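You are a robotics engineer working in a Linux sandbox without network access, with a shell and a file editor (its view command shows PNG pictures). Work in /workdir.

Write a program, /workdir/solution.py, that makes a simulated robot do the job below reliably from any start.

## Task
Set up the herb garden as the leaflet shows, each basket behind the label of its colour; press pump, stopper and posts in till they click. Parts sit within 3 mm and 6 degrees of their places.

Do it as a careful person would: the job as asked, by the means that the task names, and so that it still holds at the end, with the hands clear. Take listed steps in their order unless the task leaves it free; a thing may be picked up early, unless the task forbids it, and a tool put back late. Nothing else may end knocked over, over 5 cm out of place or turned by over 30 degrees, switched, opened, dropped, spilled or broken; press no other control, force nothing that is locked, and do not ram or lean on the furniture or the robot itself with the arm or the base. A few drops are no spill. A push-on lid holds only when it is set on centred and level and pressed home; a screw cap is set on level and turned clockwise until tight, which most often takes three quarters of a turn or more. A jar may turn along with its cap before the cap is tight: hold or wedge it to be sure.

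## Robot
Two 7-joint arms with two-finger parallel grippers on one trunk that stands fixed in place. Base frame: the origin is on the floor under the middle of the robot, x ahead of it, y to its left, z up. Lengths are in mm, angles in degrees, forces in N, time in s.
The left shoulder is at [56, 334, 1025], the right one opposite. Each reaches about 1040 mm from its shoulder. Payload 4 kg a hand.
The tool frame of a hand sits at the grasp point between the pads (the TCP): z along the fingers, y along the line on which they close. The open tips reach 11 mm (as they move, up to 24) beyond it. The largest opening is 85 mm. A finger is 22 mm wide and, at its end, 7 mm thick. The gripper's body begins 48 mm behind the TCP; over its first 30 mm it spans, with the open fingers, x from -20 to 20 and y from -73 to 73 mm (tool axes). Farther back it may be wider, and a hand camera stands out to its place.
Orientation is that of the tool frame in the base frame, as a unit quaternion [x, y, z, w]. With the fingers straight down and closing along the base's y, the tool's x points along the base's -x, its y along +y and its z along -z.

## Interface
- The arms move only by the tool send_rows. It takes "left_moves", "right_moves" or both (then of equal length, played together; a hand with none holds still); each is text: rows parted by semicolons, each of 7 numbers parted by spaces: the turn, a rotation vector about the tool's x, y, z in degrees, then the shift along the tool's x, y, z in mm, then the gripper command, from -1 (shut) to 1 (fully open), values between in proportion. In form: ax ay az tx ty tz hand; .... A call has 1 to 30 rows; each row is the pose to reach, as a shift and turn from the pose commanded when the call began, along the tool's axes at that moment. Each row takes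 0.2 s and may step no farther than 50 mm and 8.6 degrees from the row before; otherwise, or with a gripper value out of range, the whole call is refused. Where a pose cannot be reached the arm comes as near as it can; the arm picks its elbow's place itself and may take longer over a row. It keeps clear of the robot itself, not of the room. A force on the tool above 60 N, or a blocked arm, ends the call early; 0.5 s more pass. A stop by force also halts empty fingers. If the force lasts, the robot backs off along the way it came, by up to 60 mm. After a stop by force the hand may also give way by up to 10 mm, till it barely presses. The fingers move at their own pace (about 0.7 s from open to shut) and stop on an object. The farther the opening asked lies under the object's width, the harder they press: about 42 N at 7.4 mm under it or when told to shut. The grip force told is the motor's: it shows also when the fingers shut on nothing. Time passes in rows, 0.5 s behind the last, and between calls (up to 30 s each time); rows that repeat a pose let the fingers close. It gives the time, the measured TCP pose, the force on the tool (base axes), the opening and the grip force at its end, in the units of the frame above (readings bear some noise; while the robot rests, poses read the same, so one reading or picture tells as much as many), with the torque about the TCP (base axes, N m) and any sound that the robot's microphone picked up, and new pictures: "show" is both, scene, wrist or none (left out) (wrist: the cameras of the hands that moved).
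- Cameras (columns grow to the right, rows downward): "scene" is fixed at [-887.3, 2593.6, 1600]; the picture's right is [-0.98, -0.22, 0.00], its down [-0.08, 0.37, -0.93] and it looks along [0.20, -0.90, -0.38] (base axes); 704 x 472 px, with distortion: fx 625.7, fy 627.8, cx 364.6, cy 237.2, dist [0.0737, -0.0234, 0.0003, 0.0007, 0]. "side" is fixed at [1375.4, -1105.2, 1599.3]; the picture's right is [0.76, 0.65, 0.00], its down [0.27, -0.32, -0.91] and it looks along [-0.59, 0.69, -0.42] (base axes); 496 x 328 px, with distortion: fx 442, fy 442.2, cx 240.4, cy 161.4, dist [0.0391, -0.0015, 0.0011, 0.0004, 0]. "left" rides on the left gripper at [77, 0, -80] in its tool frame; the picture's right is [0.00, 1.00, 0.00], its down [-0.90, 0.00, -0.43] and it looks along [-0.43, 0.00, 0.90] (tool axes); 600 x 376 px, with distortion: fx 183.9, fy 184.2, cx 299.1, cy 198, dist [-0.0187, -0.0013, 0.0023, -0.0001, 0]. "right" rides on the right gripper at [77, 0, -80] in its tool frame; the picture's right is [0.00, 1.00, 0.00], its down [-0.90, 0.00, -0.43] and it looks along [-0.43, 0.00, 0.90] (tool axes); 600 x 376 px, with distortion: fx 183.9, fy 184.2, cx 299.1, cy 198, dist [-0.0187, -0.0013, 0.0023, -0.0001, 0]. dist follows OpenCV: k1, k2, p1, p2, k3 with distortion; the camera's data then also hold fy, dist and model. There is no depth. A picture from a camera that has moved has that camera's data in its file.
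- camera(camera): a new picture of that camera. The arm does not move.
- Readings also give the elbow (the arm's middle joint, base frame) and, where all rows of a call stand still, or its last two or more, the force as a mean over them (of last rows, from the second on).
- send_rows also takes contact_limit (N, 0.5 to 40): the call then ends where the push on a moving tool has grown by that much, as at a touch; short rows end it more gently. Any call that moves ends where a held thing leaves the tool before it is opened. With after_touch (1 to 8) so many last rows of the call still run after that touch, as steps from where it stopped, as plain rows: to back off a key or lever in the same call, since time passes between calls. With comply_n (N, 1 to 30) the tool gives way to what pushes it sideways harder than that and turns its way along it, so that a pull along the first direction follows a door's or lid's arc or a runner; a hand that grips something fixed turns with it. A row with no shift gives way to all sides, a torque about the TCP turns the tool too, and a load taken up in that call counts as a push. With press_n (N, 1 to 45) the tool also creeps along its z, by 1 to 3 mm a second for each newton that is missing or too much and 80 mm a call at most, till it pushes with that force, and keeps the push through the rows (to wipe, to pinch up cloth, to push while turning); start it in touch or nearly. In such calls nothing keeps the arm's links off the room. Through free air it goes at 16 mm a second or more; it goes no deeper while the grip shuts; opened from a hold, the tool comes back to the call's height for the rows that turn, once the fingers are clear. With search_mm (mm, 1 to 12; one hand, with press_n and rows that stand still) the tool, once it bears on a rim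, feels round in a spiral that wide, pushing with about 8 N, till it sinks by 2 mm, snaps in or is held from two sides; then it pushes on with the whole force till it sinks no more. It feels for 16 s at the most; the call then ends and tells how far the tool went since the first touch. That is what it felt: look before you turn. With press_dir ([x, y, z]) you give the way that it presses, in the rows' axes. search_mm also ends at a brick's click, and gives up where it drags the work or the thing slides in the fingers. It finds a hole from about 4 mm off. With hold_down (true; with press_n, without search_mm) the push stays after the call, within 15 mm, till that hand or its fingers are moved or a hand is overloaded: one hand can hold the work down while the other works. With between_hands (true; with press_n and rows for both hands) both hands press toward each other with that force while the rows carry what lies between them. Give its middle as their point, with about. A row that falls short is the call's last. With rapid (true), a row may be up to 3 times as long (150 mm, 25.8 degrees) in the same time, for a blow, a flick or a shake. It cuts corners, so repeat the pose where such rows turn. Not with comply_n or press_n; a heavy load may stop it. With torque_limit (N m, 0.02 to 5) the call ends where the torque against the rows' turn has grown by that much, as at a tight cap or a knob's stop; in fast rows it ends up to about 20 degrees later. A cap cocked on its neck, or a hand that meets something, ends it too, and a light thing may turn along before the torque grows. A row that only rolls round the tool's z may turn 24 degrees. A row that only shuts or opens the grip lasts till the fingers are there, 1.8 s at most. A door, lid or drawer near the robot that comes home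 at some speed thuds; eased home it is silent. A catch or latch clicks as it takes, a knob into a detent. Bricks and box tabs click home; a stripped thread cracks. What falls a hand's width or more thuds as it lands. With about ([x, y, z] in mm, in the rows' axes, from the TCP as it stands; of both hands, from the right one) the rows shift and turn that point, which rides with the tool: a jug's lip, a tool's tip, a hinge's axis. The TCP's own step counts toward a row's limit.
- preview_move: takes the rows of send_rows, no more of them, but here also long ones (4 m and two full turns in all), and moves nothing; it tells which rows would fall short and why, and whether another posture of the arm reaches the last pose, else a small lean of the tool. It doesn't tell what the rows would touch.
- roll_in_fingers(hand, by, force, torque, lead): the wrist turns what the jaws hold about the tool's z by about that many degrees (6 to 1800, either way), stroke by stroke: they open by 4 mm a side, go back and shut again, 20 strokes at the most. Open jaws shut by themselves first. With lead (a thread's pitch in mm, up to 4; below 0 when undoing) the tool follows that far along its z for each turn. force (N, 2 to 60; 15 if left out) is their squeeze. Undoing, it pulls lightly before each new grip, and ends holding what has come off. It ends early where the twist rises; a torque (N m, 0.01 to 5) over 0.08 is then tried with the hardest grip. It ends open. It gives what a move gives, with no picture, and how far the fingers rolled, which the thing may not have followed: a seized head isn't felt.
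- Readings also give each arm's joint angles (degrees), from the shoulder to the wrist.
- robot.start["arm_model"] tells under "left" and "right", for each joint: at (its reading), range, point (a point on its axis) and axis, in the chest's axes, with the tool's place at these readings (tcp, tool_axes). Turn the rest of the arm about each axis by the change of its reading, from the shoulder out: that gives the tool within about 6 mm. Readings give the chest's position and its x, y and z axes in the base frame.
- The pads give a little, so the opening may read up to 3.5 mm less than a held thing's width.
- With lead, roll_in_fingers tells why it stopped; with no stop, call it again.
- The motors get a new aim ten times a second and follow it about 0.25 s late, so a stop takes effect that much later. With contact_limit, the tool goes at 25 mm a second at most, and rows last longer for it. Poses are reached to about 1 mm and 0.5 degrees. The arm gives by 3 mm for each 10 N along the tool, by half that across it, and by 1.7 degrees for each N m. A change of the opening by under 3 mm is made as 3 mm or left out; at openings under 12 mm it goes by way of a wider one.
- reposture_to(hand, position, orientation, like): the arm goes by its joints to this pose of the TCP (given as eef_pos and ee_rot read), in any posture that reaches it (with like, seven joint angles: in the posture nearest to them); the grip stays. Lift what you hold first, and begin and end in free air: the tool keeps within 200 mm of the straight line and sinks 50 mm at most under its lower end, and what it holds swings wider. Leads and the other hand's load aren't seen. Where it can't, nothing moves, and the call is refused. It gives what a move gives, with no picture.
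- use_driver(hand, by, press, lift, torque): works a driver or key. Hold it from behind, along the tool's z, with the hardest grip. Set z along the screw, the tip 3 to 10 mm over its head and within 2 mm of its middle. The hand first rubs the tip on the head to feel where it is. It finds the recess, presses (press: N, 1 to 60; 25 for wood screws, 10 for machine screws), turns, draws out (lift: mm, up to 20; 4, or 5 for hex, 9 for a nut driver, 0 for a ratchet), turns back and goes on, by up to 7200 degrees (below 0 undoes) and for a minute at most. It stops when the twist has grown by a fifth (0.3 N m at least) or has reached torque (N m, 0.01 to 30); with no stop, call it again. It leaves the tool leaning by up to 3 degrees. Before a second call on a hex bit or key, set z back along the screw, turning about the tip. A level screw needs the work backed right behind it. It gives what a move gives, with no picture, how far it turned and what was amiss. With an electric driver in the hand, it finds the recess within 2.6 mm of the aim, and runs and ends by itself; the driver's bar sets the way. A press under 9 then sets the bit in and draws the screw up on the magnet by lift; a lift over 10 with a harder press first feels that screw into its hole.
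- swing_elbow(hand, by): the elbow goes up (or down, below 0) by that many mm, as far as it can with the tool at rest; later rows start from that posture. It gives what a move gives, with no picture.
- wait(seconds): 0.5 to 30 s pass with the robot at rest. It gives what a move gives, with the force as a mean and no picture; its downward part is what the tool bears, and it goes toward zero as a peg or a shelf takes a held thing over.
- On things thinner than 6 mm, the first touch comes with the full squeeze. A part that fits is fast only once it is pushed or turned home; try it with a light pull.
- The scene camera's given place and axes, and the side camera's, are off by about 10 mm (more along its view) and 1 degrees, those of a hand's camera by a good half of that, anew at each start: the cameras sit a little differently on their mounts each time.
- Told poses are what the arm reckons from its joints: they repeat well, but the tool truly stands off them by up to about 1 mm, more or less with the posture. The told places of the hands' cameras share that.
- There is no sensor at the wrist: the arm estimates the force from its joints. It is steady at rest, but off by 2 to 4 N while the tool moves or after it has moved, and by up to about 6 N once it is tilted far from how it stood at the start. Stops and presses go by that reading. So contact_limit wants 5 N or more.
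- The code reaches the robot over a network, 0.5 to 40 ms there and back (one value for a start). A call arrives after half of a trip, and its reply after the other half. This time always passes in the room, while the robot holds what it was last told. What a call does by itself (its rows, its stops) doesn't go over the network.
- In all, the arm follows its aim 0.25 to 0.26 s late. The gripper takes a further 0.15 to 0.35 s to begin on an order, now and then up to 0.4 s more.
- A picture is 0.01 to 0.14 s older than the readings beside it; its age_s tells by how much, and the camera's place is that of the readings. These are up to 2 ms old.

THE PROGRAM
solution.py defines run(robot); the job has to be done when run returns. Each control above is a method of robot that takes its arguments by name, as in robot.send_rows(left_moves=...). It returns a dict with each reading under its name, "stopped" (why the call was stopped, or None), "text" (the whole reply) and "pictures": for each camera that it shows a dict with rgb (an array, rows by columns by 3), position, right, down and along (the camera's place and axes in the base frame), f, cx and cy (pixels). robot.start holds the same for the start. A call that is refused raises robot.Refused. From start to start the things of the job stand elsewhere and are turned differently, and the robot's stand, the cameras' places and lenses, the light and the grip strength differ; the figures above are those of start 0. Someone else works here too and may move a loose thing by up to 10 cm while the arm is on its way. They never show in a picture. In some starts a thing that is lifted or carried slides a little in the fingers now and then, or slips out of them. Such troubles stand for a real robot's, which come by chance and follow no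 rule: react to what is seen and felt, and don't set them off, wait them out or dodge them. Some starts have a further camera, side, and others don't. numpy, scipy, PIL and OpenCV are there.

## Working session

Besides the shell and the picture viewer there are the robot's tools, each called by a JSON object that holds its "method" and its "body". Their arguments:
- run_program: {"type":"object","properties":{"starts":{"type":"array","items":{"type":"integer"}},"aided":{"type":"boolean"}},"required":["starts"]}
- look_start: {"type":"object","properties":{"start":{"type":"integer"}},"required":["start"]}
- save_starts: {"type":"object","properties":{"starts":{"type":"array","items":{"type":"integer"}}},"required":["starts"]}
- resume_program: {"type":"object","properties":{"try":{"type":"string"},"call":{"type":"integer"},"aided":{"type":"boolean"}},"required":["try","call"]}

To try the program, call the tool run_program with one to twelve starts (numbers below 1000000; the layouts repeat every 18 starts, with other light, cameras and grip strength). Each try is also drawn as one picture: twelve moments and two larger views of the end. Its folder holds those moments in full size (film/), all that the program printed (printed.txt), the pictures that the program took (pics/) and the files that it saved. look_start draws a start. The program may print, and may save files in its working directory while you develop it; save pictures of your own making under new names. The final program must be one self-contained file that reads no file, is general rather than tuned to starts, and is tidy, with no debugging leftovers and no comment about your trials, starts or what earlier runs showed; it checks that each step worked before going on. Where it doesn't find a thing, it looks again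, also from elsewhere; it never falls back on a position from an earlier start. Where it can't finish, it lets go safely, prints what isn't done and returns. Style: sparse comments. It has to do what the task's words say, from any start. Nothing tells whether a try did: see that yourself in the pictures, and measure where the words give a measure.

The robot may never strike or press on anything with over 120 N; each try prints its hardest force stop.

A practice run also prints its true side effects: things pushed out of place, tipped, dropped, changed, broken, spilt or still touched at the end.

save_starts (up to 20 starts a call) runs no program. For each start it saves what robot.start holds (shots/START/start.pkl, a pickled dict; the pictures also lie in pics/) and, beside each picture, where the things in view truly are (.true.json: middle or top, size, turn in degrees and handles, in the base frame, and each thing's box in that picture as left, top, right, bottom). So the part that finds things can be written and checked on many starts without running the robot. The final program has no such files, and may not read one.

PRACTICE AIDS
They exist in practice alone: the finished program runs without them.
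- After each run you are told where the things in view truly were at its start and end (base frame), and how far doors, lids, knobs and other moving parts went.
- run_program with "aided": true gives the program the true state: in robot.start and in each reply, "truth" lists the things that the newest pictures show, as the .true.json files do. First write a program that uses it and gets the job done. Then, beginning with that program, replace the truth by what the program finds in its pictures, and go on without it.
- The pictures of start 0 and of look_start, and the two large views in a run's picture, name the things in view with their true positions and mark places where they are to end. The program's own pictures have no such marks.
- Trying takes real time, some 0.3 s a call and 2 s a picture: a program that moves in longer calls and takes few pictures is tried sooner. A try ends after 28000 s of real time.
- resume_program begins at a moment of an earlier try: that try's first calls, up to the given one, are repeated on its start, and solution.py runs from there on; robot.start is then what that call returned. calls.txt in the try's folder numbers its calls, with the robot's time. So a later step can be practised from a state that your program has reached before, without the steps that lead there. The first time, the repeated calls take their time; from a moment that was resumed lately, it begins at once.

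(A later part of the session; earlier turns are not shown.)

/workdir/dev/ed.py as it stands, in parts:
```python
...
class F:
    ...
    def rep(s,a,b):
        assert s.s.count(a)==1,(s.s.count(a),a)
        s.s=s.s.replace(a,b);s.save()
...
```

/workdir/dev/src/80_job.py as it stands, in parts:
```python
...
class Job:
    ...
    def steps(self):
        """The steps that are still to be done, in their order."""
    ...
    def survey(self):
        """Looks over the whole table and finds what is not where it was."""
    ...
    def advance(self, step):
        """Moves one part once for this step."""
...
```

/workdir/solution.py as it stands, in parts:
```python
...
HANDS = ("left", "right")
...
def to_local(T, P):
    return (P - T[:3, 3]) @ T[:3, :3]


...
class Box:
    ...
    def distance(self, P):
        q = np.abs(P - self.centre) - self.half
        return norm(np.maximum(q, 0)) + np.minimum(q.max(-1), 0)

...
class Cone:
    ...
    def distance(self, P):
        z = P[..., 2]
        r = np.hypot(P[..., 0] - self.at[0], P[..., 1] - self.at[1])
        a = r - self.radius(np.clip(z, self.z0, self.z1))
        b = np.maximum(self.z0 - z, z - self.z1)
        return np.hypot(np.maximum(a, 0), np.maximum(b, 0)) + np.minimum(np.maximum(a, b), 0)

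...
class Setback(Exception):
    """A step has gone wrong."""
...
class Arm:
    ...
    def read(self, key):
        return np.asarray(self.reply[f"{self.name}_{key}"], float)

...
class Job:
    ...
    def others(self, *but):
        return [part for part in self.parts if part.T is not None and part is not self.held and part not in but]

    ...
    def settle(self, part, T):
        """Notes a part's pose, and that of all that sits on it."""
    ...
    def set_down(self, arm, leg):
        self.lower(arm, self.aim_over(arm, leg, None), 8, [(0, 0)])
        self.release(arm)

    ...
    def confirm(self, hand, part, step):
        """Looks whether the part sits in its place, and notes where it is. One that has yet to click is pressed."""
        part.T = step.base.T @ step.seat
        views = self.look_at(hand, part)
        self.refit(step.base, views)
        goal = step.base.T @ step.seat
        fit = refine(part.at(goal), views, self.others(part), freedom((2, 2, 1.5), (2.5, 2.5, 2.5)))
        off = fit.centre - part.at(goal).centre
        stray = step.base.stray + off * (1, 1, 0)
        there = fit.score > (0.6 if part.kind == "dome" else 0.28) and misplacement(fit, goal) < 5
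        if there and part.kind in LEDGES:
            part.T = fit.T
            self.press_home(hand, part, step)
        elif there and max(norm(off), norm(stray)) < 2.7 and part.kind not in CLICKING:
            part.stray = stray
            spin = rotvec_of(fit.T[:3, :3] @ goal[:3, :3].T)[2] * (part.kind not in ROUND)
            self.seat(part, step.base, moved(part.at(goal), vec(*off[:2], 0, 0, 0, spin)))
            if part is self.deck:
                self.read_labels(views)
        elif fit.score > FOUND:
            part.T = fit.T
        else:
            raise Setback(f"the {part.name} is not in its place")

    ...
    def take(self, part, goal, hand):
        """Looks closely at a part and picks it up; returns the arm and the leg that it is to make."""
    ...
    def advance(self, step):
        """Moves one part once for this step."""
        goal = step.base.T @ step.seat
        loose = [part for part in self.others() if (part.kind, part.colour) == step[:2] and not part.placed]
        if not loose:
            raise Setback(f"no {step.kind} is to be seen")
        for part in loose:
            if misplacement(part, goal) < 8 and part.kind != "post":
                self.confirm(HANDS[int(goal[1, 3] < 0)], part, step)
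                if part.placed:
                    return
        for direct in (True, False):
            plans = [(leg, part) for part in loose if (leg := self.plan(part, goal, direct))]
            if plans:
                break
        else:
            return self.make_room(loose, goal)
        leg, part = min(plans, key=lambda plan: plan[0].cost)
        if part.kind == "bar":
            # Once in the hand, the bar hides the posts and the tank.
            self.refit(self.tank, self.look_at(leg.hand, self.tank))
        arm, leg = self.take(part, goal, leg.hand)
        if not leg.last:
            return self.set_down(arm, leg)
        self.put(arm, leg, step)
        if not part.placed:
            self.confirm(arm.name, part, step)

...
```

```bash
cd /workdir/dev; cat hooks.py mkres2.py res.py x_drop.py build.py ed.py; cat dv.py
```

```text
import pickle, time, traceback
np.set_printoptions(suppress=True, precision=1, linewidth=250)
KIND={'garden tank':'tank','water pump':'pump','grow deck':'deck','filler stopper':'stopper','basil basket':'basket','thyme basket':'basket','dill basket':'basket','peat plug':'plug','clear dome':'dome','lamp post':'post','light bar':'bar','garden board':'board'}
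DBG=dict(calls=0,pics=[],truth=[],t0=time.time(),job=None)
_print=print;LOG=open('log.txt','w')
def log(*a): _print('[%d p%d %ds]'%(DBG['calls'],len(DBG['pics']),time.time()-DBG['t0']),*a,flush=True,file=LOG)
def print(*a): log('!!',*a);_print(DBG['calls'],str(a[0])[:120])
def terr(part):
    c=[t for t in DBG['truth'] if KIND.get(t['name'])==part.kind]
    if not c or part.T is None: return ''
    t=min(c,key=lambda t:norm(part.centre-t['centre']))
    return 'err%s tilt %.0f/%d'%(part.centre-t['centre'],angle(part.T[:3,2],Z),t['tilt'])+('' if part.kind in ROUND else ' yaw %.1f/%d'%(np.degrees(np.arctan2(-part.T[0,1],part.T[1,1]))-90,t['yaw']))
class Spy:
    def __init__(s,r): s.r=r;s.start=r.start;s.Refused=r.Refused
    def __getattr__(s,n):
        def call(**k):
            DBG['calls']+=1
            try: rep=getattr(s.r,n)(**k)
            except s.Refused as e: log('REFUSED',n,e);raise
            if n=='camera':
                DBG['truth']=rep.get('truth') or [];DBG['last']=dict(rep['pictures'][k['camera']],hand=k['camera'],truth=DBG['truth'],call=DBG['calls'])
            elif n=='preview_move':
                if 'short' in rep['text']: log('   preview',rep['text'][-170:])
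            elif n=='reposture_to': log('   reposture',k['hand'],np.round(k['like']),'->',np.round(rep[k['hand']+'_joint angles']),rep['stopped'] or '')
            elif (rep.get('stopped') and ('contact_limit' not in k or 'passed its limit' in rep['stopped'] or 'left the' in rep['stopped'])) or rep.get('heard'): log('   stop',rep.get('stopped'),'heard',rep.get('heard'))
            return rep
        return call
def wrap(cls,name,after):
    f=getattr(cls,name)
    def g(*a,**k):
        r=f(*a,**k);after(r,*a);return r
    setattr(cls,name,g)
_refine=refine
def refine(*a,**k):
    r=_refine(*a,**k);DBG.setdefault('fits',[]).append(r);del DBG['fits'][:-12];return r
def sc(n=1): return ' '.join('%s %.2f/%d'%(f.kind,f.score,f.count) for f in DBG['fits'][-n:])
def onview(v,arm):
    j=DBG['job'];c=DBG['last'];c['jpg']=cv2.imencode('.png',c.pop('rgb'))[1]
    c.update(width=v.opening,mount=arm.mount,gain=arm.gain,tag=traceback.extract_stack()[-3].name,parts=[(p.kind,p.colour,p.T) for p in j.others()],held=j.held and (j.held.kind,j.held.colour,j.grasp))
    DBG['pics'].append(c)
def dsc(h,T): return 'tilt%d tw%d d%d'%(angle(T[:3,2],-Z)*np.sign(T[2,0]+.01),twist_of(h,T)[0],norm(wrist_of(h,T)))
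def rel(p): return to_local(p.base.T,p.T[:3,3]) if p.placed else 'NOT PLACED'
wrap(Arm,'view',onview)
wrap(Arm,'feel_down',lambda r,a,T,*_:log('   down left %.1f xy'%r,(a.pose[:3,3]-T[:3,3])[:2],'load',a.load,'w %.1f'%a.opening,'STOP' if a.reply['stopped'] else ''))
def stockerr(j):
    T={(t['name'],tuple(t['centre'])):t for c in DBG['pics'][-16:] for t in c['truth']}.values();out=[]
    for p in j.others(j.board):
        e=[norm(p.centre-t['centre']) for t in T if KIND.get(t['name'])==p.kind]
        if e and min(e)>4: out.append('OFF %s %s %.0f'%(p.name,p.centre,min(e)))
    return out
def onsend(r,a,*_):
    if traceback.extract_stack()[-3].name=='press': log('   bear',a.load,a.pose[:3,3],a.command[:3,3]-a.pose[:3,3],np.round(a.read('wrist_torque')*100),(r or '')[30:70])
wrap(Arm,'send',onsend)
wrap(Arm,'press',lambda r,a,*_:log('   eased',r,a.load,a.pose[:3,3]))
def thand(p,v):
    c=[t for t in DBG['truth'] if KIND.get(t['name'])==p.kind]
    if not c: return ''
    t=min(c,key=lambda t:norm(p.centre-t['centre']))
    return 'TRUE%s tilt %d/%.0f'%((vec(*t['centre'])-p.centre)@v.tool[:3,:3],t['tilt'],angle(p.T[:3,2],Z))
wrap(Arm,'grip',lambda r,a,o:log('    grip %.1f: %.1f f %.1f'%(o,a.opening,a.read('grip_force'))) if traceback.extract_stack()[-3].name=='pinch' and a.aim<DBG.get('aim',99) and not DBG.update(aim=a.aim) else DBG.update(aim=a.aim))
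wrap(Job,'take_stock',lambda r,j,v:log('stock',[p.name+' LOST' for p in j.parts if p.T is None],stockerr(j),'steps left',len(j.steps()),{h:(a.mount,a.gain,a.blind) for h,a in j.arms.items()} if j.surveys==1 else ''))
wrap(Job,'inspect',lambda r,j,a,p:log('INSPECT',p.name,a,p.centre,terr(p),sc()))
wrap(Job,'pick',lambda r,j,a,p,l:log('  picked c%.0f'%l.cost,dsc(a.name,l.pick),'last' if l.last else 'ROUGH' if l.rough else 'STAGE','w %.1f/%.1f f %.1f'%(a.opening,l.width,a.read('grip_force')),np.round(a.read('joint angles')).astype(int),sc()))
def onhand(r,j,v):
    d=inverse(v.tool)@r.T;e=inverse(j.grasp);F=DBG['fits']
    log('  inhand',to_world(d,r.shape.centre)-to_world(e,r.shape.centre),rotvec_of(d[:3,:3]@e[:3,:3].T),'%.2f'%F[-4].score,'SLID %.2f'%r.score if any(r is f for f in F[-3:]) else '',thand(j.held.at(v.tool@e),v))
wrap(Job,'in_hand',onhand)
wrap(Job,'aim_over',lambda r,j,a,l,s:log('  over',dsc(a.name,r),np.round(a.read('joint angles')).astype(int),*((sc(1+(s.base.kind!='tank')+(s.base.kind=='basket')),terr(s.base)) if l.last else ())))
def onconf(r,j,a,p,s,*_):
    f=DBG['fits'][-1];g=s.base.T@s.seat
    log('  CONFIRM',p.name,p.placed,f.centre-p.at(g).centre,'mis %.1f'%misplacement(f,g),sc(),terr(f))
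wrap(Job,'confirm',onconf)
_init=Job.__init__
def _i(j,r): _init(j,r);DBG['job']=j
Job.__init__=_i
ATTEMPTS=9
_run=run
def run(robot):
    try: _run(Spy(robot))
    finally:
        pickle.dump(DBG['pics'],open('pics.pkl','wb'));log('end cpu %.0f rss %d'%(time.process_time(),__import__('resource').getrusage(0).ru_maxrss//1024))
# python mkres2.py run:start:call:kind ... -> res.py choosing the state by robot time; ends once that kind is placed
import sys,pickle,numpy as np
D={}
for a in sys.argv[1:]:
    run,s,call,kind=a.split(':');run,s,call=int(run),int(s),int(call);d=f'/workdir/runs/{run:03d}_start{s}/'
    C=pickle.load(open(d+'pics.pkl','rb'));last={c['hand']:c for c in C};c=[c for c in C if c['call']>call][0]
    t=float(open(d+'calls.txt').read().split('\n')[call-1].split()[1])
    D[t]=([(k,col,np.round(T,5).tolist()) for k,col,T in c['parts']],{h:(last[h]['mount'].round(4).tolist(),last[h]['gain'].round(4).tolist()) for h in last},kind)
open('/workdir/dev/res.py','w').write(f'''
RES={D!r}
class Enough(Exception): pass
_w=Job.work
def work(j):
    STATE,CAL,kind=RES[min(RES,key=lambda t:abs(t-j.robot.start['time_s']))]
    for h,a in j.arms.items():
        a.mount,a.gain=map(np.array,CAL[h]);a.offset=a.view().offset;a.command=a.pose
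    for k,c,T in STATE:
        p=next(p for p in j.parts if (p.kind,p.colour)==(k,c) and p.T is None);p.T=np.array(T)
    for s in j.steps():
        for p in j.others():
            if (p.kind,p.colour)==s[:2] and not p.placed and (s.base.placed or s.base is j.tank) and misplacement(p,s.base.T@s.seat)<4: j.seat(p,s.base,p.T);break
    j.surveys=1;adv=j.advance
    def advance(step):
        adv(step)
        if not any(s.kind==kind for s in j.steps()): raise Enough
    j.advance=advance
    with contextlib.suppress(Enough): _w(j)
Job.work=work
''')

RES={138.5: ([('tank', None, [[1.0, 0.00098, 0.0, 752.14005], [-0.00098, 1.0, -0.0, 84.12047], [-0.0, 0.0, 1.0, 732.05248], [0.0, 0.0, 0.0, 1.0]]), ('board', None, [[1.0, 0.00098, 0.0, 668.14009], [-0.00098, 1.0, -0.0, 84.20306], [-0.0, 0.0, 1.0, 720.0], [0.0, 0.0, 0.0, 1.0]]), ('deck', None, [[0.18946, -0.98189, -0.0, 752.87019], [0.98189, 0.18946, 0.0, 437.18161], [-0.0, -0.0, 1.0, 731.45814], [0.0, 0.0, 0.0, 1.0]]), ('bar', None, [[-1.0, -0.00121, 0.0, 569.08771], [0.00121, -1.0, 0.0, 353.96008], [0.0, 0.0, 1.0, 731.69498], [0.0, 0.0, 0.0, 1.0]]), ('basket', 'green', [[0.27202, -0.96229, -0.0, 763.1614], [0.96229, 0.27202, 0.0, -174.98475], [-0.0, -0.0, 1.0, 731.97425], [0.0, 0.0, 0.0, 1.0]]), ('basket', 'purple', [[1.0, 1e-05, -0.0, 763.03795], [-1e-05, 1.0, 0.0, -246.87226], [0.0, -0.0, 1.0, 732.32961], [0.0, 0.0, 0.0, 1.0]]), ('basket', 'yellow', [[0.28171, -0.9595, -0.0, 763.06475], [0.9595, 0.28171, 0.0, -103.2024], [-0.0, -0.0, 1.0, 732.21438], [0.0, 0.0, 0.0, 1.0]]), ('stopper', None, [[1.0, 9e-05, -0.0, 627.74318], [-9e-05, 1.0, 0.0, 326.85073], [0.0, -0.0, 1.0, 731.57365], [0.0, 0.0, 0.0, 1.0]]), ('plug', None, [[1.0, 0.00204, 0.0, 633.26583], [-0.00204, 1.0, -0.0, -289.85111], [-0.0, 0.0, 1.0, 732.61508], [0.0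, 0.0, 0.0, 1.0]]), ('plug', None, [[0.86855, 0.49561, 0.0, 713.41499], [-0.49561, 0.86855, 0.0, -142.15057], [-0.0, -0.0, 1.0, 732.7239], [0.0, 0.0, 0.0, 1.0]]), ('plug', None, [[1.0, 0.00031, 0.0, 853.04128], [-0.00031, 1.0, -0.0, -24.62984], [-0.0, 0.0, 1.0, 720.76035], [0.0, 0.0, 0.0, 1.0]]), ('dome', None, [[0.6998, 0.71434, -0.0, 720.29392], [-0.71434, 0.6998, 0.0, -374.59684], [0.0, 0.0, 1.0, 719.99415], [0.0, 0.0, 0.0, 1.0]]), ('dome', None, [[0.96412, 0.26546, 0.0, 630.31572], [-0.26546, 0.96412, -0.0, -195.67573], [-0.0, 0.0, 1.0, 731.6709], [0.0, 0.0, 0.0, 1.0]]), ('dome', None, [[0.71429, 0.69985, 0.0, 552.16599], [-0.69985, 0.71429, 0.0, -199.74915], [0.0, -0.0, 1.0, 732.24708], [0.0, 0.0, 0.0, 1.0]]), ('post', None, [[1.0, 0.0011, -0.0, 683.48032], [-0.0011, 1.0, 0.0, -313.04294], [0.0, -0.0, 1.0, 732.22321], [0.0, 0.0, 0.0, 1.0]]), ('post', None, [[1.0, 0.00011, -0.0, 758.57658], [-0.00011, 1.0, -0.0, -313.08731], [0.0, 0.0, 1.0, 732.42769], [0.0, 0.0, 0.0, 1.0]])], {'left': ([-0.9802, -3.2667, -6.459, 0.3969, -0.0601, 0.172], [0.8527, 0.9101, 0.9712]), 'right': ([-2.648, 2.8171, 7.2649, -0.6936, 0.2585, 0.1222], [0.9946, 0.9589, 0.9397])}, 'pump'), 281.5: ([('tank', None, [[1.0, -0.00052, 0.0, 753.64858], [0.00052, 1.0, 0.0, -63.86118], [-0.0, -0.0, 1.0, 732.23467], [0.0, 0.0, 0.0, 1.0]]), ('board', None, [[1.0, -0.00037, -0.0, 669.7626], [0.00037, 1.0, -0.0, -64.02942], [0.0, 0.0, 1.0, 720.0], [0.0, 0.0, 0.0, 1.0]]), ('deck', None, [[0.9995, 0.0317, 0.0, 736.52012], [-0.0317, 0.9995, 0.0, 197.64365], [-0.0, -0.0, 1.0, 732.26354], [0.0, 0.0, 0.0, 1.0]]), ('bar', None, [[1.0, 0.00084, 0.0, 570.24894], [-0.00084, 1.0, 0.0, 205.75054], [-0.0, -0.0, 1.0, 732.41578], [0.0, 0.0, 0.0, 1.0]]), ('basket', 'green', [[0.96182, 0.27368, -0.0, 765.024], [-0.27368, 0.96182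, -0.0, -323.35006], [-0.0, 0.0, 1.0, 731.51534], [0.0, 0.0, 0.0, 1.0]]), ('basket', 'purple', [[-0.96424, 0.26504, -0.0, 765.13346], [-0.26504, -0.96424, 0.0, -395.29722], [-0.0, 0.0, 1.0, 731.18507], [0.0, 0.0, 0.0, 1.0]]), ('basket', 'yellow', [[1.0, 5e-05, -0.0, 764.92387], [-5e-05, 1.0, -0.0, -251.41969], [0.0, 0.0, 1.0, 732.07798], [0.0, 0.0, 0.0, 1.0]]), ('stopper', None, [[1.0, 4e-05, 0.0, 555.32477], [-4e-05, 1.0, -0.0, 38.22215], [-0.0, 0.0, 1.0, 732.04868], [0.0, 0.0, 0.0, 1.0]]), ('plug', None, [[1.0, 2e-05, 0.0, 849.83583], [-2e-05, 1.0, 0.0, -294.34189], [-0.0, -0.0, 1.0, 720.63679], [0.0, 0.0, 0.0, 1.0]]), ('plug', None, [[1.0, -0.00115, 0.0, 705.3217], [0.00115, 1.0, 0.0, -424.44089], [-0.0, -0.0, 1.0, 731.62226], [0.0, 0.0, 0.0, 1.0]]), ('plug', None, [[1.0, 0.00237, -0.0, 652.34712], [-0.00237, 1.0, -0.0, -282.46718], [0.0, 0.0, 1.0, 732.00321], [0.0, 0.0, 0.0, 1.0]]), ('dome', None, [[0.90289, -0.03029, -0.42881, 526.00069], [-0.00073, 0.9974, -0.072, -156.45284], [0.42988, 0.06532, 0.90052, 729.46504], [0.0, 0.0, 0.0, 1.0]]), ('dome', None, [[0.92071, 0.38975, -0.01953, 634.97071], [-0.33742, 0.76995, -0.54159, -495.16152], [-0.19605, 0.50524, 0.84041, 728.83378], [0.0, 0.0, 0.0, 1.0]]), ('dome', None, [[-0.99997, 0.00818, -0.0, 723.61862], [-0.00818, -0.99997, -0.0, -521.27509], [-0.0, -0.0, 1.0, 718.07315], [0.0, 0.0, 0.0, 1.0]]), ('post', None, [[1.0, -0.00038, -0.0, 685.52454], [0.00038, 1.0, -0.0, -461.93653], [0.0, 0.0, 1.0, 731.26131], [0.0, 0.0, 0.0, 1.0]]), ('post', None, [[1.0, -0.00042, 0.0, 760.26353], [0.00042, 1.0, 0.0, -461.84818], [-0.0, -0.0, 1.0, 731.75512], [0.0, 0.0, 0.0, 1.0]])], {'left': ([-4.8104, 3.2733, 6.4099, -0.5752, 0.0526, 0.0161], [0.9449, 0.9419, 0.9159]), 'right': ([-3.6664, -1.2248, 2.6835, 0.1688, 0.3569, 0.1416], [0.8717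, 0.9204, 0.8958])}, 'pump'), 385.7: ([('tank', None, [[1.0, 0.00069, -0.0, 754.87081], [-0.00069, 1.0, -0.0, 35.53909], [0.0, 0.0, 1.0, 731.71215], [0.0, 0.0, 0.0, 1.0]]), ('board', None, [[1.0, -0.00066, -0.0, 671.07615], [0.00066, 1.0, 0.0, 35.16376], [0.0, -0.0, 1.0, 720.0], [0.0, 0.0, 0.0, 1.0]]), ('deck', None, [[1.0, -0.0027, -0.0, 755.4556], [0.0027, 1.0, -0.0, 34.69684], [0.0, 0.0, 1.0, 789.71215], [0.0, 0.0, 0.0, 1.0]]), ('bar', None, [[-1.0, 7e-05, 0.0, 571.30757], [-7e-05, -1.0, 0.0, 305.39536], [0.0, 0.0, 1.0, 731.02622], [0.0, 0.0, 0.0, 1.0]]), ('basket', 'green', [[-0.96127, -0.27561, -0.0, 766.66002], [0.27561, -0.96127, 0.0, -225.52346], [-0.0, -0.0, 1.0, 731.17488], [0.0, 0.0, 0.0, 1.0]]), ('basket', 'purple', [[1.0, 5e-05, 0.0, 766.70248], [-5e-05, 1.0, -0.0, -297.76289], [-0.0, 0.0, 1.0, 731.27923], [0.0, 0.0, 0.0, 1.0]]), ('basket', 'yellow', [[0.96413, 0.26542, 0.0, 766.48786], [-0.26542, 0.96413, 0.0, -153.27741], [-0.0, -0.0, 1.0, 731.52631], [0.0, 0.0, 0.0, 1.0]]), ('pump', None, [[1.0, 0.00069, -0.0, 778.3708], [-0.00069, 1.0, -0.0, 35.52286], [0.0, 0.0, 1.0, 737.71215], [0.0, 0.0, 0.0, 1.0]]), ('plug', None, [[-0.50087, -0.86552, -0.0, 655.39384], [0.86552, -0.50087, -0.0, -195.42695], [0.0, -0.0, 1.0, 731.66967], [0.0, 0.0, 0.0, 1.0]]), ('plug', None, [[-0.00726, -0.99997, 0.0, 614.19929], [0.99997, -0.00726, -0.0, -413.87966], [0.0, 0.0, 1.0, 720.51206], [0.0, 0.0, 0.0, 1.0]]), ('plug', None, [[-0.86671, -0.49881, 0.0, 823.75362], [0.49881, -0.86671, -0.0, -150.32955], [0.0, -0.0, 1.0, 719.69405], [0.0, 0.0, 0.0, 1.0]]), ('dome', None, [[0.96688, 0.25525, 0.0, 582.38303], [-0.25525, 0.96688, 0.0, 100.32399], [0.0, -0.0, 1.0, 730.6999], [0.0, 0.0, 0.0, 1.0]]), ('dome', None, [[1.0, -0.00046, -0.0, 596.19857], [0.00046, 1.0, 0.0, -325.9245], [0.0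, -0.0, 1.0, 731.4947], [0.0, 0.0, 0.0, 1.0]]), ('dome', None, [[1.0, -0.0005, -0.0, 596.30889], [0.0005, 1.0, -0.0, -245.78863], [0.0, 0.0, 1.0, 730.86112], [0.0, 0.0, 0.0, 1.0]]), ('post', None, [[1.0, -0.00073, -0.0, 686.19274], [0.00073, 1.0, 0.0, -363.97134], [0.0, -0.0, 1.0, 732.93756], [0.0, 0.0, 0.0, 1.0]]), ('post', None, [[1.0, -0.00063, 0.0, 761.45823], [0.00063, 1.0, 0.0, -363.98085], [-0.0, -0.0, 1.0, 733.08022], [0.0, 0.0, 0.0, 1.0]])], {'left': ([-2.4637, 0.1145, -8.4999, 0.2863, 0.3617, -0.0269], [0.8925, 0.8839, 0.8617]), 'right': ([-3.2371, -0.0521, -5.0685, 0.2639, 0.1256, 0.705], [0.7866, 0.8025, 0.7987])}, 'stopper')}
class Enough(Exception): pass
_w=Job.work
def work(j):
    STATE,CAL,kind=RES[min(RES,key=lambda t:abs(t-j.robot.start['time_s']))]
    for h,a in j.arms.items():
        a.mount,a.gain=map(np.array,CAL[h]);a.offset=a.view().offset;a.command=a.pose
    for k,c,T in STATE:
        p=next(p for p in j.parts if (p.kind,p.colour)==(k,c) and p.T is None);p.T=np.array(T)
    for s in j.steps():
        for p in j.others():
            if (p.kind,p.colour)==s[:2] and not p.placed and (s.base.placed or s.base is j.tank) and misplacement(p,s.base.T@s.seat)<4: j.seat(p,s.base,p.T);break
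    j.surveys=1;adv=j.advance
    def advance(step):
        adv(step)
        if not any(s.kind==kind for s in j.steps()): raise Enough
    j.advance=advance
    with contextlib.suppress(Enough): _w(j)
Job.work=work
wrap(Job,'press_home',lambda r,j,h,p,s:log('  HOME',p.name,p.placed))
_tr=Job.travel
def _travel(j,arm,end,then=()):
    if 'rng' not in DBG:
        DBG['rng']=r=np.random.default_rng(int(abs(j.robot.start['left_eef_pos'][0]*10+j.robot.start['right_eef_pos'][1]*1000)))
        DBG['due']={k:r.integers(n) for k,n in dict(pump=1,deck=1,stopper=1,basket=3,plug=3,dome=3,post=2,bar=1).items() if r.random()<(0.8 if k=='pump' else .5)};log('DUE',DBG['due'])
    p,r=j.held,DBG['rng']
    if p and p.kind in DBG['due'] and norm(end[:2,3]-j.tank.centre[:2])<150 and end[2,3]>810 and sum(q.placed for q in j.parts if q.kind==p.kind)==DBG['due'][p.kind]:
        del DBG['due'][p.kind]
        if r.random()<.5 or not arm.able(j.stops(arm,arm.command,end)): _tr(j,arm,end,then)
        else:
            poses=arm.path(j.stops(arm,arm.command,end),30);arm.follow(poses[:max(1,int(len(poses)*r.uniform(.4,1)))])
        log('DROP',p.name,to_local(j.tank.T,(arm.pose@inverse(j.grasp))[:3,3]))
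        arm.grip(arm.opening+8);raise Slipped('dropped on purpose')
    return _tr(j,arm,end,then)
Job.travel=_travel
ATTEMPTS=12
import glob,sys
src=''.join(open(f).read() for f in sorted(glob.glob('/workdir/dev/src/[0-9]*.py')))
open('/workdir/dev/sol.py','w').write(src)
if len(sys.argv)>1:
    extra=''.join('\n\n'+open(f).read() for f in sys.argv[1:] if f!='final')
    open('/workdir/solution.py','w').write(src+extra)
import glob
class F:
    def __init__(s,n): s.p=n if '.' in n else glob.glob('/workdir/dev/src/%s*'%n)[0];s.s=open(s.p).read()
    def rep(s,a,b):
        assert s.s.count(a)==1,(s.s.count(a),a)
        s.s=s.s.replace(a,b);s.save()
    def span(s,a,b,new):
        assert s.s.count(a)==1,(s.s.count(a),a)
        i=s.s.index(a);j=s.s.index(b,i) if b else len(s.s)
        s.s=s.s[:i]+new+s.s[j:];s.save()
    def save(s): open(s.p,'w').write(s.s)
import sys,os,pickle,glob,time;sys.path.insert(0,'/workdir/dev')
os.system('python /workdir/dev/build.py')
from sol import *
import sol
from PIL import Image
np.set_printoptions(suppress=True,linewidth=170,precision=2)
_L,_X,_k=pickle.load(open('/workdir/tmp/fing3.pkl','rb'));CAL=dict(zip(_k,_X))
def mkview(c,s,hand=None,w=None):
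    v=View(c,hand or c['hand'],w or c['width']);v.truth=c.get('truth');v.tag=c.get('tag')
    if (s,v.hand) in CAL: v.mount(CAL[s,v.hand])
    return v
def views(run,s): return [mkview(c,s) for c in pickle.load(open(f'/workdir/runs/{run:03d}_start{s}/views.pkl','rb'))]
KIND={'garden tank':'tank','water pump':'pump','grow deck':'deck','filler stopper':'stopper','basil basket':'basket','thyme basket':'basket','dill basket':'basket','peat plug':'plug','clear dome':'dome','lamp post':'post','light bar':'bar','garden board':'board'}
COL={'basil basket':'green','thyme basket':'purple','dill basket':'yellow'}
def tpose(t):
    k=KIND[t['name']];R=turn(Z*(t['yaw']+90));c=vec(*t['centre'])
    if k=='board': return pose((c[0],c[1],720),R)
    if k=='pump' and 80<t['tilt']<100: R=R@turn(-90*Y)
    T=pose(c-R@SHAPES[k].centre,R)
    if t['tilt']==0: T[2,3]=t['foot_top_z'][0]
    return T
def stack(ims,out=None,ax=0):
    o=1-ax;w=max(i.shape[o] for i in ims);pad=lambda i:[(0,3),(0,w-i.shape[1]),(0,0)] if ax==0 else [(0,w-i.shape[0]),(0,3),(0,0)]
    im=np.concatenate([np.pad(i,pad(i)) for i in ims],ax)
    if out: Image.fromarray(im).save(out)
    return im
def grid(ims,cols,out='/workdir/tmp/a.png'): return stack([stack(ims[i:i+cols],None,1) for i in range(0,len(ims),cols)],out)
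def crop(v,uv,half,size,dots=(),gam=.7,text=''):
    S=size/(2*half);g=(np.arange(size)+.5)/S-half
    mx,my=np.meshgrid((uv[0]+g).astype(np.float32),(uv[1]+g).astype(np.float32))
    im=cv2.remap(v.rgb,mx,my,cv2.INTER_CUBIC);im=np.ascontiguousarray((255*(im/255)**gam).astype(np.uint8))
    for pts,col in dots:
        for p in pts:
            q=((p-uv+half)*S-.5)
            if abs(q).max()<5000: cv2.circle(im,(int(q[0]*16),int(q[1]*16)),16,col,-1,cv2.LINE_AA,4)
    if text: cv2.putText(im,text,(2,12),0,.42,(255,0,0))
    return im
def overlay(v,kind,T,size=300,text='',step=None):
    sh=SHAPES[kind];P,t,o=own_edges(sh,to_local(T,v.eye),step or max(2.5,sh.radius/15));P=to_world(T,P);k=~v.behind_fingers(P)
    uv=v.project(P);h=v.project(to_world(T,sh.hull));c=(h.min(0)+h.max(0))/2
    return crop(v,c,min(np.ptp(h,axis=0).max()*.6+3,300),size,[(uv[k&(o!=0)],(255,0,0)),(uv[k&(o==0)],(0,255,255))],text=text)
def overlay(v,kind,T,size=300,text='',step=None,others=()):
    sh=SHAPES[kind];P,t,o,_=own_edges(sh,to_local(T,v.eye),step or max(2.5,sh.radius/15));P=to_world(T,P);k=v.sees(P,others)
    uv=v.project(P);h=v.project(to_world(T,sh.hull));c=(h.min(0)+h.max(0))/2
    return crop(v,c,min(np.ptp(h,axis=0).max()*.6+3,300),size,[(uv[k&(o!=0)],(255,0,0)),(uv[k&(o==0)],(0,255,255))],text=text)
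def scene(V):
    tr={}
    for v in V:
        for t in v.truth or []: tr[(t['name'],tuple(t['centre']))]=t
    out=[]
    for t in tr.values():
        if t['name'] in KIND:
            p=Part(KIND[t['name']],COL.get(t['name']),tpose(t));p.truth=t;out.append(p)
    return out
def balance(V,S=None):
    for h in HANDS:
        W=[v for v in V if v.hand==h]
        if W:
            g=board_gain(W)
            for v in W: v.gain=g;v.likenesses={}
SURV=[(9,s) for s in(0,1,3,4,7,8,11,13,15,17)]
def pics(run,s):
    out=[]
    C=pickle.load(open(f'/workdir/runs/{run:03d}_start{s}/pics.pkl','rb'));last={c['hand']:c for c in C}
    for c in C:
        c['mount'],c['gain']=last[c['hand']]['mount'],last[c['hand']]['gain']
        c['rgb']=cv2.imdecode(c['jpg'],1);v=View(c,c['hand'],c['width']);v.mount(c['mount']);v.gain=c['gain']
        v.truth,v.tag,v.call=c['truth'],c['tag'],c['call'];v.parts=[Part(*p) for p in c['parts']]
        v.held=c['held'] and Part(c['held'][0],c['held'][1],v.tool@inverse(c['held'][2]));out.append(v)
    return out
import json,resource
def rss(): return resource.getrusage(resource.RUSAGE_SELF).ru_maxrss//1024
def raw(run,s,n=None):
    """views of a run from its pics folder (open fingers assumed), calibrated on the first 16"""
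    out=[]
    for f in sorted(glob.glob(f'/workdir/runs/{run:03d}_start{s}/pics/*t.png'),key=lambda f:int(os.path.basename(f).split('_')[0])):
        if os.path.basename(f).startswith('000'): continue
        c=json.load(open(f[:-3]+'json'));c['rgb']=np.array(Image.open(f));v=View(c,'left' if 'left' in f else 'right',85.2);v.file=f;v.truth=None;out.append(v)
        if len(out)==n: break
    for h in HANDS:
        own=[v for v in out[:16] if v.hand==h];m,g=mount_error(own),board_gain(own)
        for v in out:
            if v.hand==h: v.mount(m);v.gain=g
    return out
class R0: 
    start={f'{h}_{k}':v for h in HANDS for k,v in (('eef_pos',[0,0,0]),('ee_rot',[0,0,0,1]))}
def surv(s):
    out=[]
    for c in pickle.load(open(f'/workdir/tmp/surv/{s}.pkl','rb')):
        v=View(c,c['hand'],c['width']);v.tool,v.camera,v.truth=c['tool'],c['camera'],c['truth'];out.append(v)
    balance(out)
    for h in HANDS:
        b=washed_out([v for v in out if v.hand==h])
        for v in out:
            if v.hand==h: v.blind=b
    return out
ALL=sorted(int(f[:-4]) for f in os.listdir('/workdir/tmp/surv'))
```

```bash
cd /workdir/dev; python - <<'E'
from ed import F
f=F('80')
f.rep('''        goal = step.base.T @ step.seat
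        loose = [part for part in self.others() if (part.kind, part.colour) == step[:2] and not part.placed]
        if not loose:
            raise Setback(f"no {step.kind} is to be seen")
''','''        goal = step.base.T @ step.seat
        near_hand = HANDS[int(goal[1, 3] < 0)]
        for part in self.others(self.tank, self.deck) * (step.kind == "deck"):
            if not part.placed and self.tank.shape.holes[0].distance(to_local(self.tank.T, part.centre)) < 0:
                return self.set_down(*self.take(part, None, near_hand))
        loose = [part for part in self.others() if (part.kind, part.colour) == step[:2] and not part.placed]
        if not loose:
            if step.kind == "stopper" and self.deck not in self.cleared:
                # It fits through the baskets' holes, so it may lie in the tank.
                self.cleared.append(self.deck)
                self.deck.placed = False
                self.settle(self.tank, self.tank.T)
                self.set_down(*self.take(self.deck, None, near_hand))
            raise Setback(f"no {step.kind} is to be seen")
''')
f.rep('self.confirm(HANDS[int(goal[1, 3] < 0)], part, step)','self.confirm(near_hand, part, step)')
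E
grep -n "DROP\|stock\|!!" ../runs/048_start106/log.txt | head -30; sed -n 204,212p ../runs/048_start106/calls.txt | cut -c1-150
python mkres2.py 48:106:208:stopper && python build.py hooks.py res.py && python -c "import ast;ast.parse(open('/workdir/solution.py').read())"
```

```text
4:[56 p16 173s] stock [] [] steps left 15 {'left': (array([-5.5,  0.5,  6.1, -0.3, -0.8, -0.1]), array([0.9, 0.9, 0.9]), np.False_), 'right': (array([ 1.9, -3.6, -9.5,  0.3, -0.2,  1. ]), array([1., 1., 1.]), np.False_)}
9:[71 p19 218s] !! pump: it has left the fingers
10:[126 p35 290s] stock [] [] steps left 15 
35:[201 p48 420s] DROP stopper [-20.8 -62.1  99.7]
36:[203 p48 424s] !! stopper: dropped on purpose
37:[256 p64 497s] stock ['stopper LOST'] [] steps left 13 
38:[256 p64 497s] !! stopper: no stopper is to be seen
39:[308 p80 576s] stock ['stopper LOST'] [] steps left 13 
40:[360 p96 661s] stock ['stopper LOST'] [] steps left 13 
41:[412 p112 738s] stock ['stopper LOST'] [] steps left 13 
42:[412 p112 738s] !! stopper: no stopper is to be seen
43:[464 p128 827s] stock ['stopper LOST'] [] steps left 13 
44:[516 p144 911s] stock ['stopper LOST'] [] steps left 13 
45:[568 p160 1002s] stock ['stopper LOST'] [] steps left 13 
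46:[568 p160 1002s] !! stopper: no stopper is to be seen
47:[620 p176 1089s] stock ['stopper LOST'] [] steps left 13 
48:[622 p176 1107s] !! Not done: stopper, green basket, purple basket, yellow basket, plug, plug, plug, dome, dome, dome, post, post, bar
204 275.9 s send_rows
205 277.0 s wait
206 279.1 s send_rows
207 279.1 s preview_move
208 282.8 s send_rows
209 282.8 s camera
210 282.8 s preview_move
211 285.4 s send_rows
212 285.4 s camera
```

```bash
cd /workdir/dev; python - <<'E'
from ed import F
f=F('80')
f.rep('tries, known = collections.Counter(), False','tries, looks = collections.Counter(), 0')
f.rep('''                if known and steps:
                    self.advance(steps[0])
                else:
                    self.survey()
                    known = self.surveys % 3 == 0 or all(part.T is not None for part in self.parts)
''','''                if steps and looks >= (3 if any(part.T is None for part in self.parts) else 1):
                    self.advance(steps[0])
                else:
                    self.survey()
                    looks += 1
''')
f.rep('                known = False\n','                looks = 0\n')
E
python build.py hooks.py res.py; tail -60 src/80_job.py | head -45
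```

```text
            return self.set_down(arm, leg)
        self.put(arm, leg, step)
        if not part.placed:
            self.confirm(arm.name, part, step)

    def set_aside(self, arm):
        """Sets the held part down on the board; failing that, on whatever is under it."""
        part, width = self.held, arm.opening
        part.T = arm.pose @ inverse(self.grasp)
        places = resting_places(part, self.others())
        costs = [stances(part.kind, T, self.grasp[None], vec(width), self.others(), [arm.name], slack=2.5)[0][0, 0] for T in places]
        with contextlib.suppress(Setback, self.robot.Refused):
            if np.isfinite(costs).any():
                return self.set_down(arm, Leg(0, arm.name, width, None, places[np.argmin(costs)], False, False))
        arm.feel_down(shifted(arm.command, -min(arm.command[2, 3] - BOARD_Z, 145) * Z))

    def recover(self, slipped):
        """Lets go of what is held and lifts the hands clear."""
        for arm in self.arms.values():
            with contextlib.suppress(Setback, self.robot.Refused):
                arm.ease()
                if self.held and not (slipped or self.held.placed) and arm.aim < FULL_OPENING:
                    self.set_aside(arm)
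            with contextlib.suppress(Setback, self.robot.Refused):
                if arm.aim < FULL_OPENING:
                    arm.grip(arm.opening + LEAST_PLAY)
                if arm.pose[2, 3] < 900:
                    arm.follow([shifted(arm.command, 60 * Z)], 15)
        if self.held and not self.held.placed:
            self.held.T = None
        self.held = None

    def work(self):
        """Does the steps in order, till a last look shows them all done or one has failed too often."""
        tries, looks = collections.Counter(), 0
        while max(tries.values(), default=0) < ATTEMPTS:
            steps = self.steps()
            tries[len(steps)] += 1
            try:
                if steps and looks >= (3 if any(part.T is None for part in self.parts) else 1):
                    self.advance(steps[0])
                else:
                    self.survey()
                    looks += 1
                    if not self.steps():
```

{"method": "resume_program", "body": {"try": "048_start106", "call": 208, "aided": true}}

```text
start 106: the program ran to its end; ended at 680 s after 321 calls; force stops 0; side effects: none; picture: runs/049_start106/film.png
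truly, at the start (base frame, mm): grow deck middle [739.0, 418.0, 746.0], turned -92.0 degrees; basil basket middle [765.0, -175.0, 756.0], turned -90.0 degrees; peat plug middle [841.0, -141.0, 743.0], turned 43.0 degrees; clear dome middle [521.0, -77.0, 744.0], turned 57.0 degrees; thyme basket middle [765.0, -247.0, 756.0], turned -90.0 degrees; peat plug middle [672.0, -155.0, 755.0], turned 94.0 degrees; clear dome middle [685.0, -237.0, 747.0], turned -105.0 degrees; dill basket middle [743.0, -96.0, 756.0], turned -175.0 degrees; peat plug middle [596.0, -356.0, 743.0], turned 80.0 degrees; clear dome middle [595.0, -275.0, 747.0], turned -90.0 degrees; light bar middle [570.0, 355.0, 740.0], turned -90.0 degrees; water pump middle [539.0, 145.0, 745.0], turned -5.0 degrees; filler stopper middle [574.0, 30.0, 743.0], turned -93.0 degrees; lamp post middle [760.0, -313.0, 801.0], turned -90.0 degrees; lamp post middle [685.0, -313.0, 801.0], turned -90.0 degrees
truly, at the end (base frame, mm): grow deck middle [755.0, 84.0, 804.0], turned -90.0 degrees; basil basket middle [765.0, -175.0, 756.0], turned -90.0 degrees; peat plug middle [841.0, -141.0, 743.0], turned 43.0 degrees; clear dome middle [521.0, -77.0, 744.0], turned 57.0 degrees; thyme basket middle [765.0, -247.0, 756.0], turned -90.0 degrees; peat plug middle [672.0, -155.0, 755.0], turned 94.0 degrees; clear dome middle [685.0, -237.0, 747.0], turned -105.0 degrees; dill basket middle [743.0, -96.0, 756.0], turned -175.0 degrees; peat plug middle [596.0, -356.0, 743.0], turned 80.0 degrees; clear dome middle [595.0, -275.0, 747.0], turned -90.0 degrees; light bar middle [570.0, 355.0, 740.0], turned -90.0 degrees; water pump middle [777.0, 85.0, 756.0], turned 90.0 degrees; filler stopper middle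 [784.0, 20.0, 807.0], turned -101.0 degrees; lamp post middle [760.0, -313.0, 801.0], turned -90.0 degrees; lamp post middle [685.0, -313.0, 801.0], turned -90.0 degrees
180 stopper: no stopper is to be seen
321 Not done: green basket, purple basket, yellow basket, plug, plug, plug, dome, dome, dome, post, post, bar
```

```bash
cd /workdir; cut -c1-190 runs/049_start106/log.txt | grep -v "bear\|down left" | head -70
```

```text
[52 p18 300s] stock ['stopper LOST'] [] steps left 13 
[104 p34 368s] stock ['stopper LOST'] [] steps left 13 
[156 p50 438s] stock ['stopper LOST'] [] steps left 13 
[164 p52 456s] INSPECT deck left [752.5  84.4 803.8] err[-1.5  0.4 -0.2] tilt 0/0 yaw -90.2/-90 deck 0.63/951
[171 p53 466s]   picked c9 tilt20 tw21 d674 STAGE w 50.0/50.0 f 38.7 [ 13  63 -26  49  37  55 -38] deck 0.54/359
[174 p54 473s]   inhand [ 0.1 -0.  -0.1] [0.2 0.5 0.2] 0.59  TRUE[ 2.5  0.7 -0.8] tilt 1/0
[174 p54 473s]   over tilt19 tw0 d569 [-15  54 -27  79  39  35 -27]
[180 p54 483s] !! stopper: no stopper is to be seen
[233 p70 540s] stock [] [] steps left 14 
[241 p72 558s] INSPECT stopper left [769.8  22.8 751.4] err[-1.2  0.8 -0.6] tilt 48/48 stopper 0.64/208
[248 p73 578s]   picked c15 tilt24 tw-43 d658 STAGE w 14.4/14.0 f 43.0 [  4  72 -49  54  52  47  20] stopper 0.66/93
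[251 p74 585s]   inhand [-0.1  0.  -0.1] [ 0.  -0.3  0. ] 0.35  TRUE[2.2 0.2 0.4] tilt 29/30
[251 p74 585s]   over tilt40 tw19 d529 [ 60  53  18  90  54   1 -77]
[264 p76 601s] INSPECT deck left [699.2 339.8 746.6] err[-0.8  0.8  0.6] tilt 0/0 yaw -89.8/-90 deck 0.61/1094
[271 p77 609s]   picked c9 tilt20 tw0 d567 last w 50.0/50.0 f 38.6 [-16  57 -29  80  45  33 -31] deck 0.62/414
[274 p78 615s]   inhand [0.1 0.  0.1] [ 0.1  0.3 -0.2] 0.62  TRUE[1.5 0.7 0.6] tilt 0/0
[274 p78 616s]   over tilt19 tw21 d675 [ 12  63 -29  47  40  59 -39] tank 0.47/123 err[-1.6 -0.2  0.4] tilt 0/0 yaw -90.0/-90
[286 p80 631s]   CONFIRM deck True [ 1.1 -0.6 -0.3] mis 1.8 deck 0.67/957 err[-1.7  0.6 -0.3] tilt 0/0 yaw -90.2/-90
[294 p82 642s] INSPECT stopper right [ 575.3 -166.2  743. ] err[ 0.3  0.8 -0. ] tilt 0/0 stopper 0.81/179
[301 p83 652s]   picked c13 tilt29 tw56 d440 last w 14.4/14.0 f 38.4 [-27  58 -48 108  57  16   8] stopper 0.87/92
[304 p84 659s]   inhand [ 0.1 -0.1  0.1] [-0.  -0.1 -0. ] 0.60  TRUE[ 0.2  0.6 -0.6] tilt 1/0
[304 p84 660s]   over tilt30 tw-14 d656 [ 18  61 -28  54  45  44 -38] tank 0.67/379 deck 0.67/305 err[-0.4  0.9  0.8] tilt 0/0 yaw -90.4/-90
[315 p84 681s]    stop None heard snap
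[316 p84 685s]    eased True [-1.4  0.   1.2] [778.5  19.5 832.1]
[321 p84 691s] !! Not done: green basket, purple basket, yellow basket, plug, plug, plug, dome, dome, dome, post, post, bar
[321 p84 691s] end cpu 73 rss 419
```

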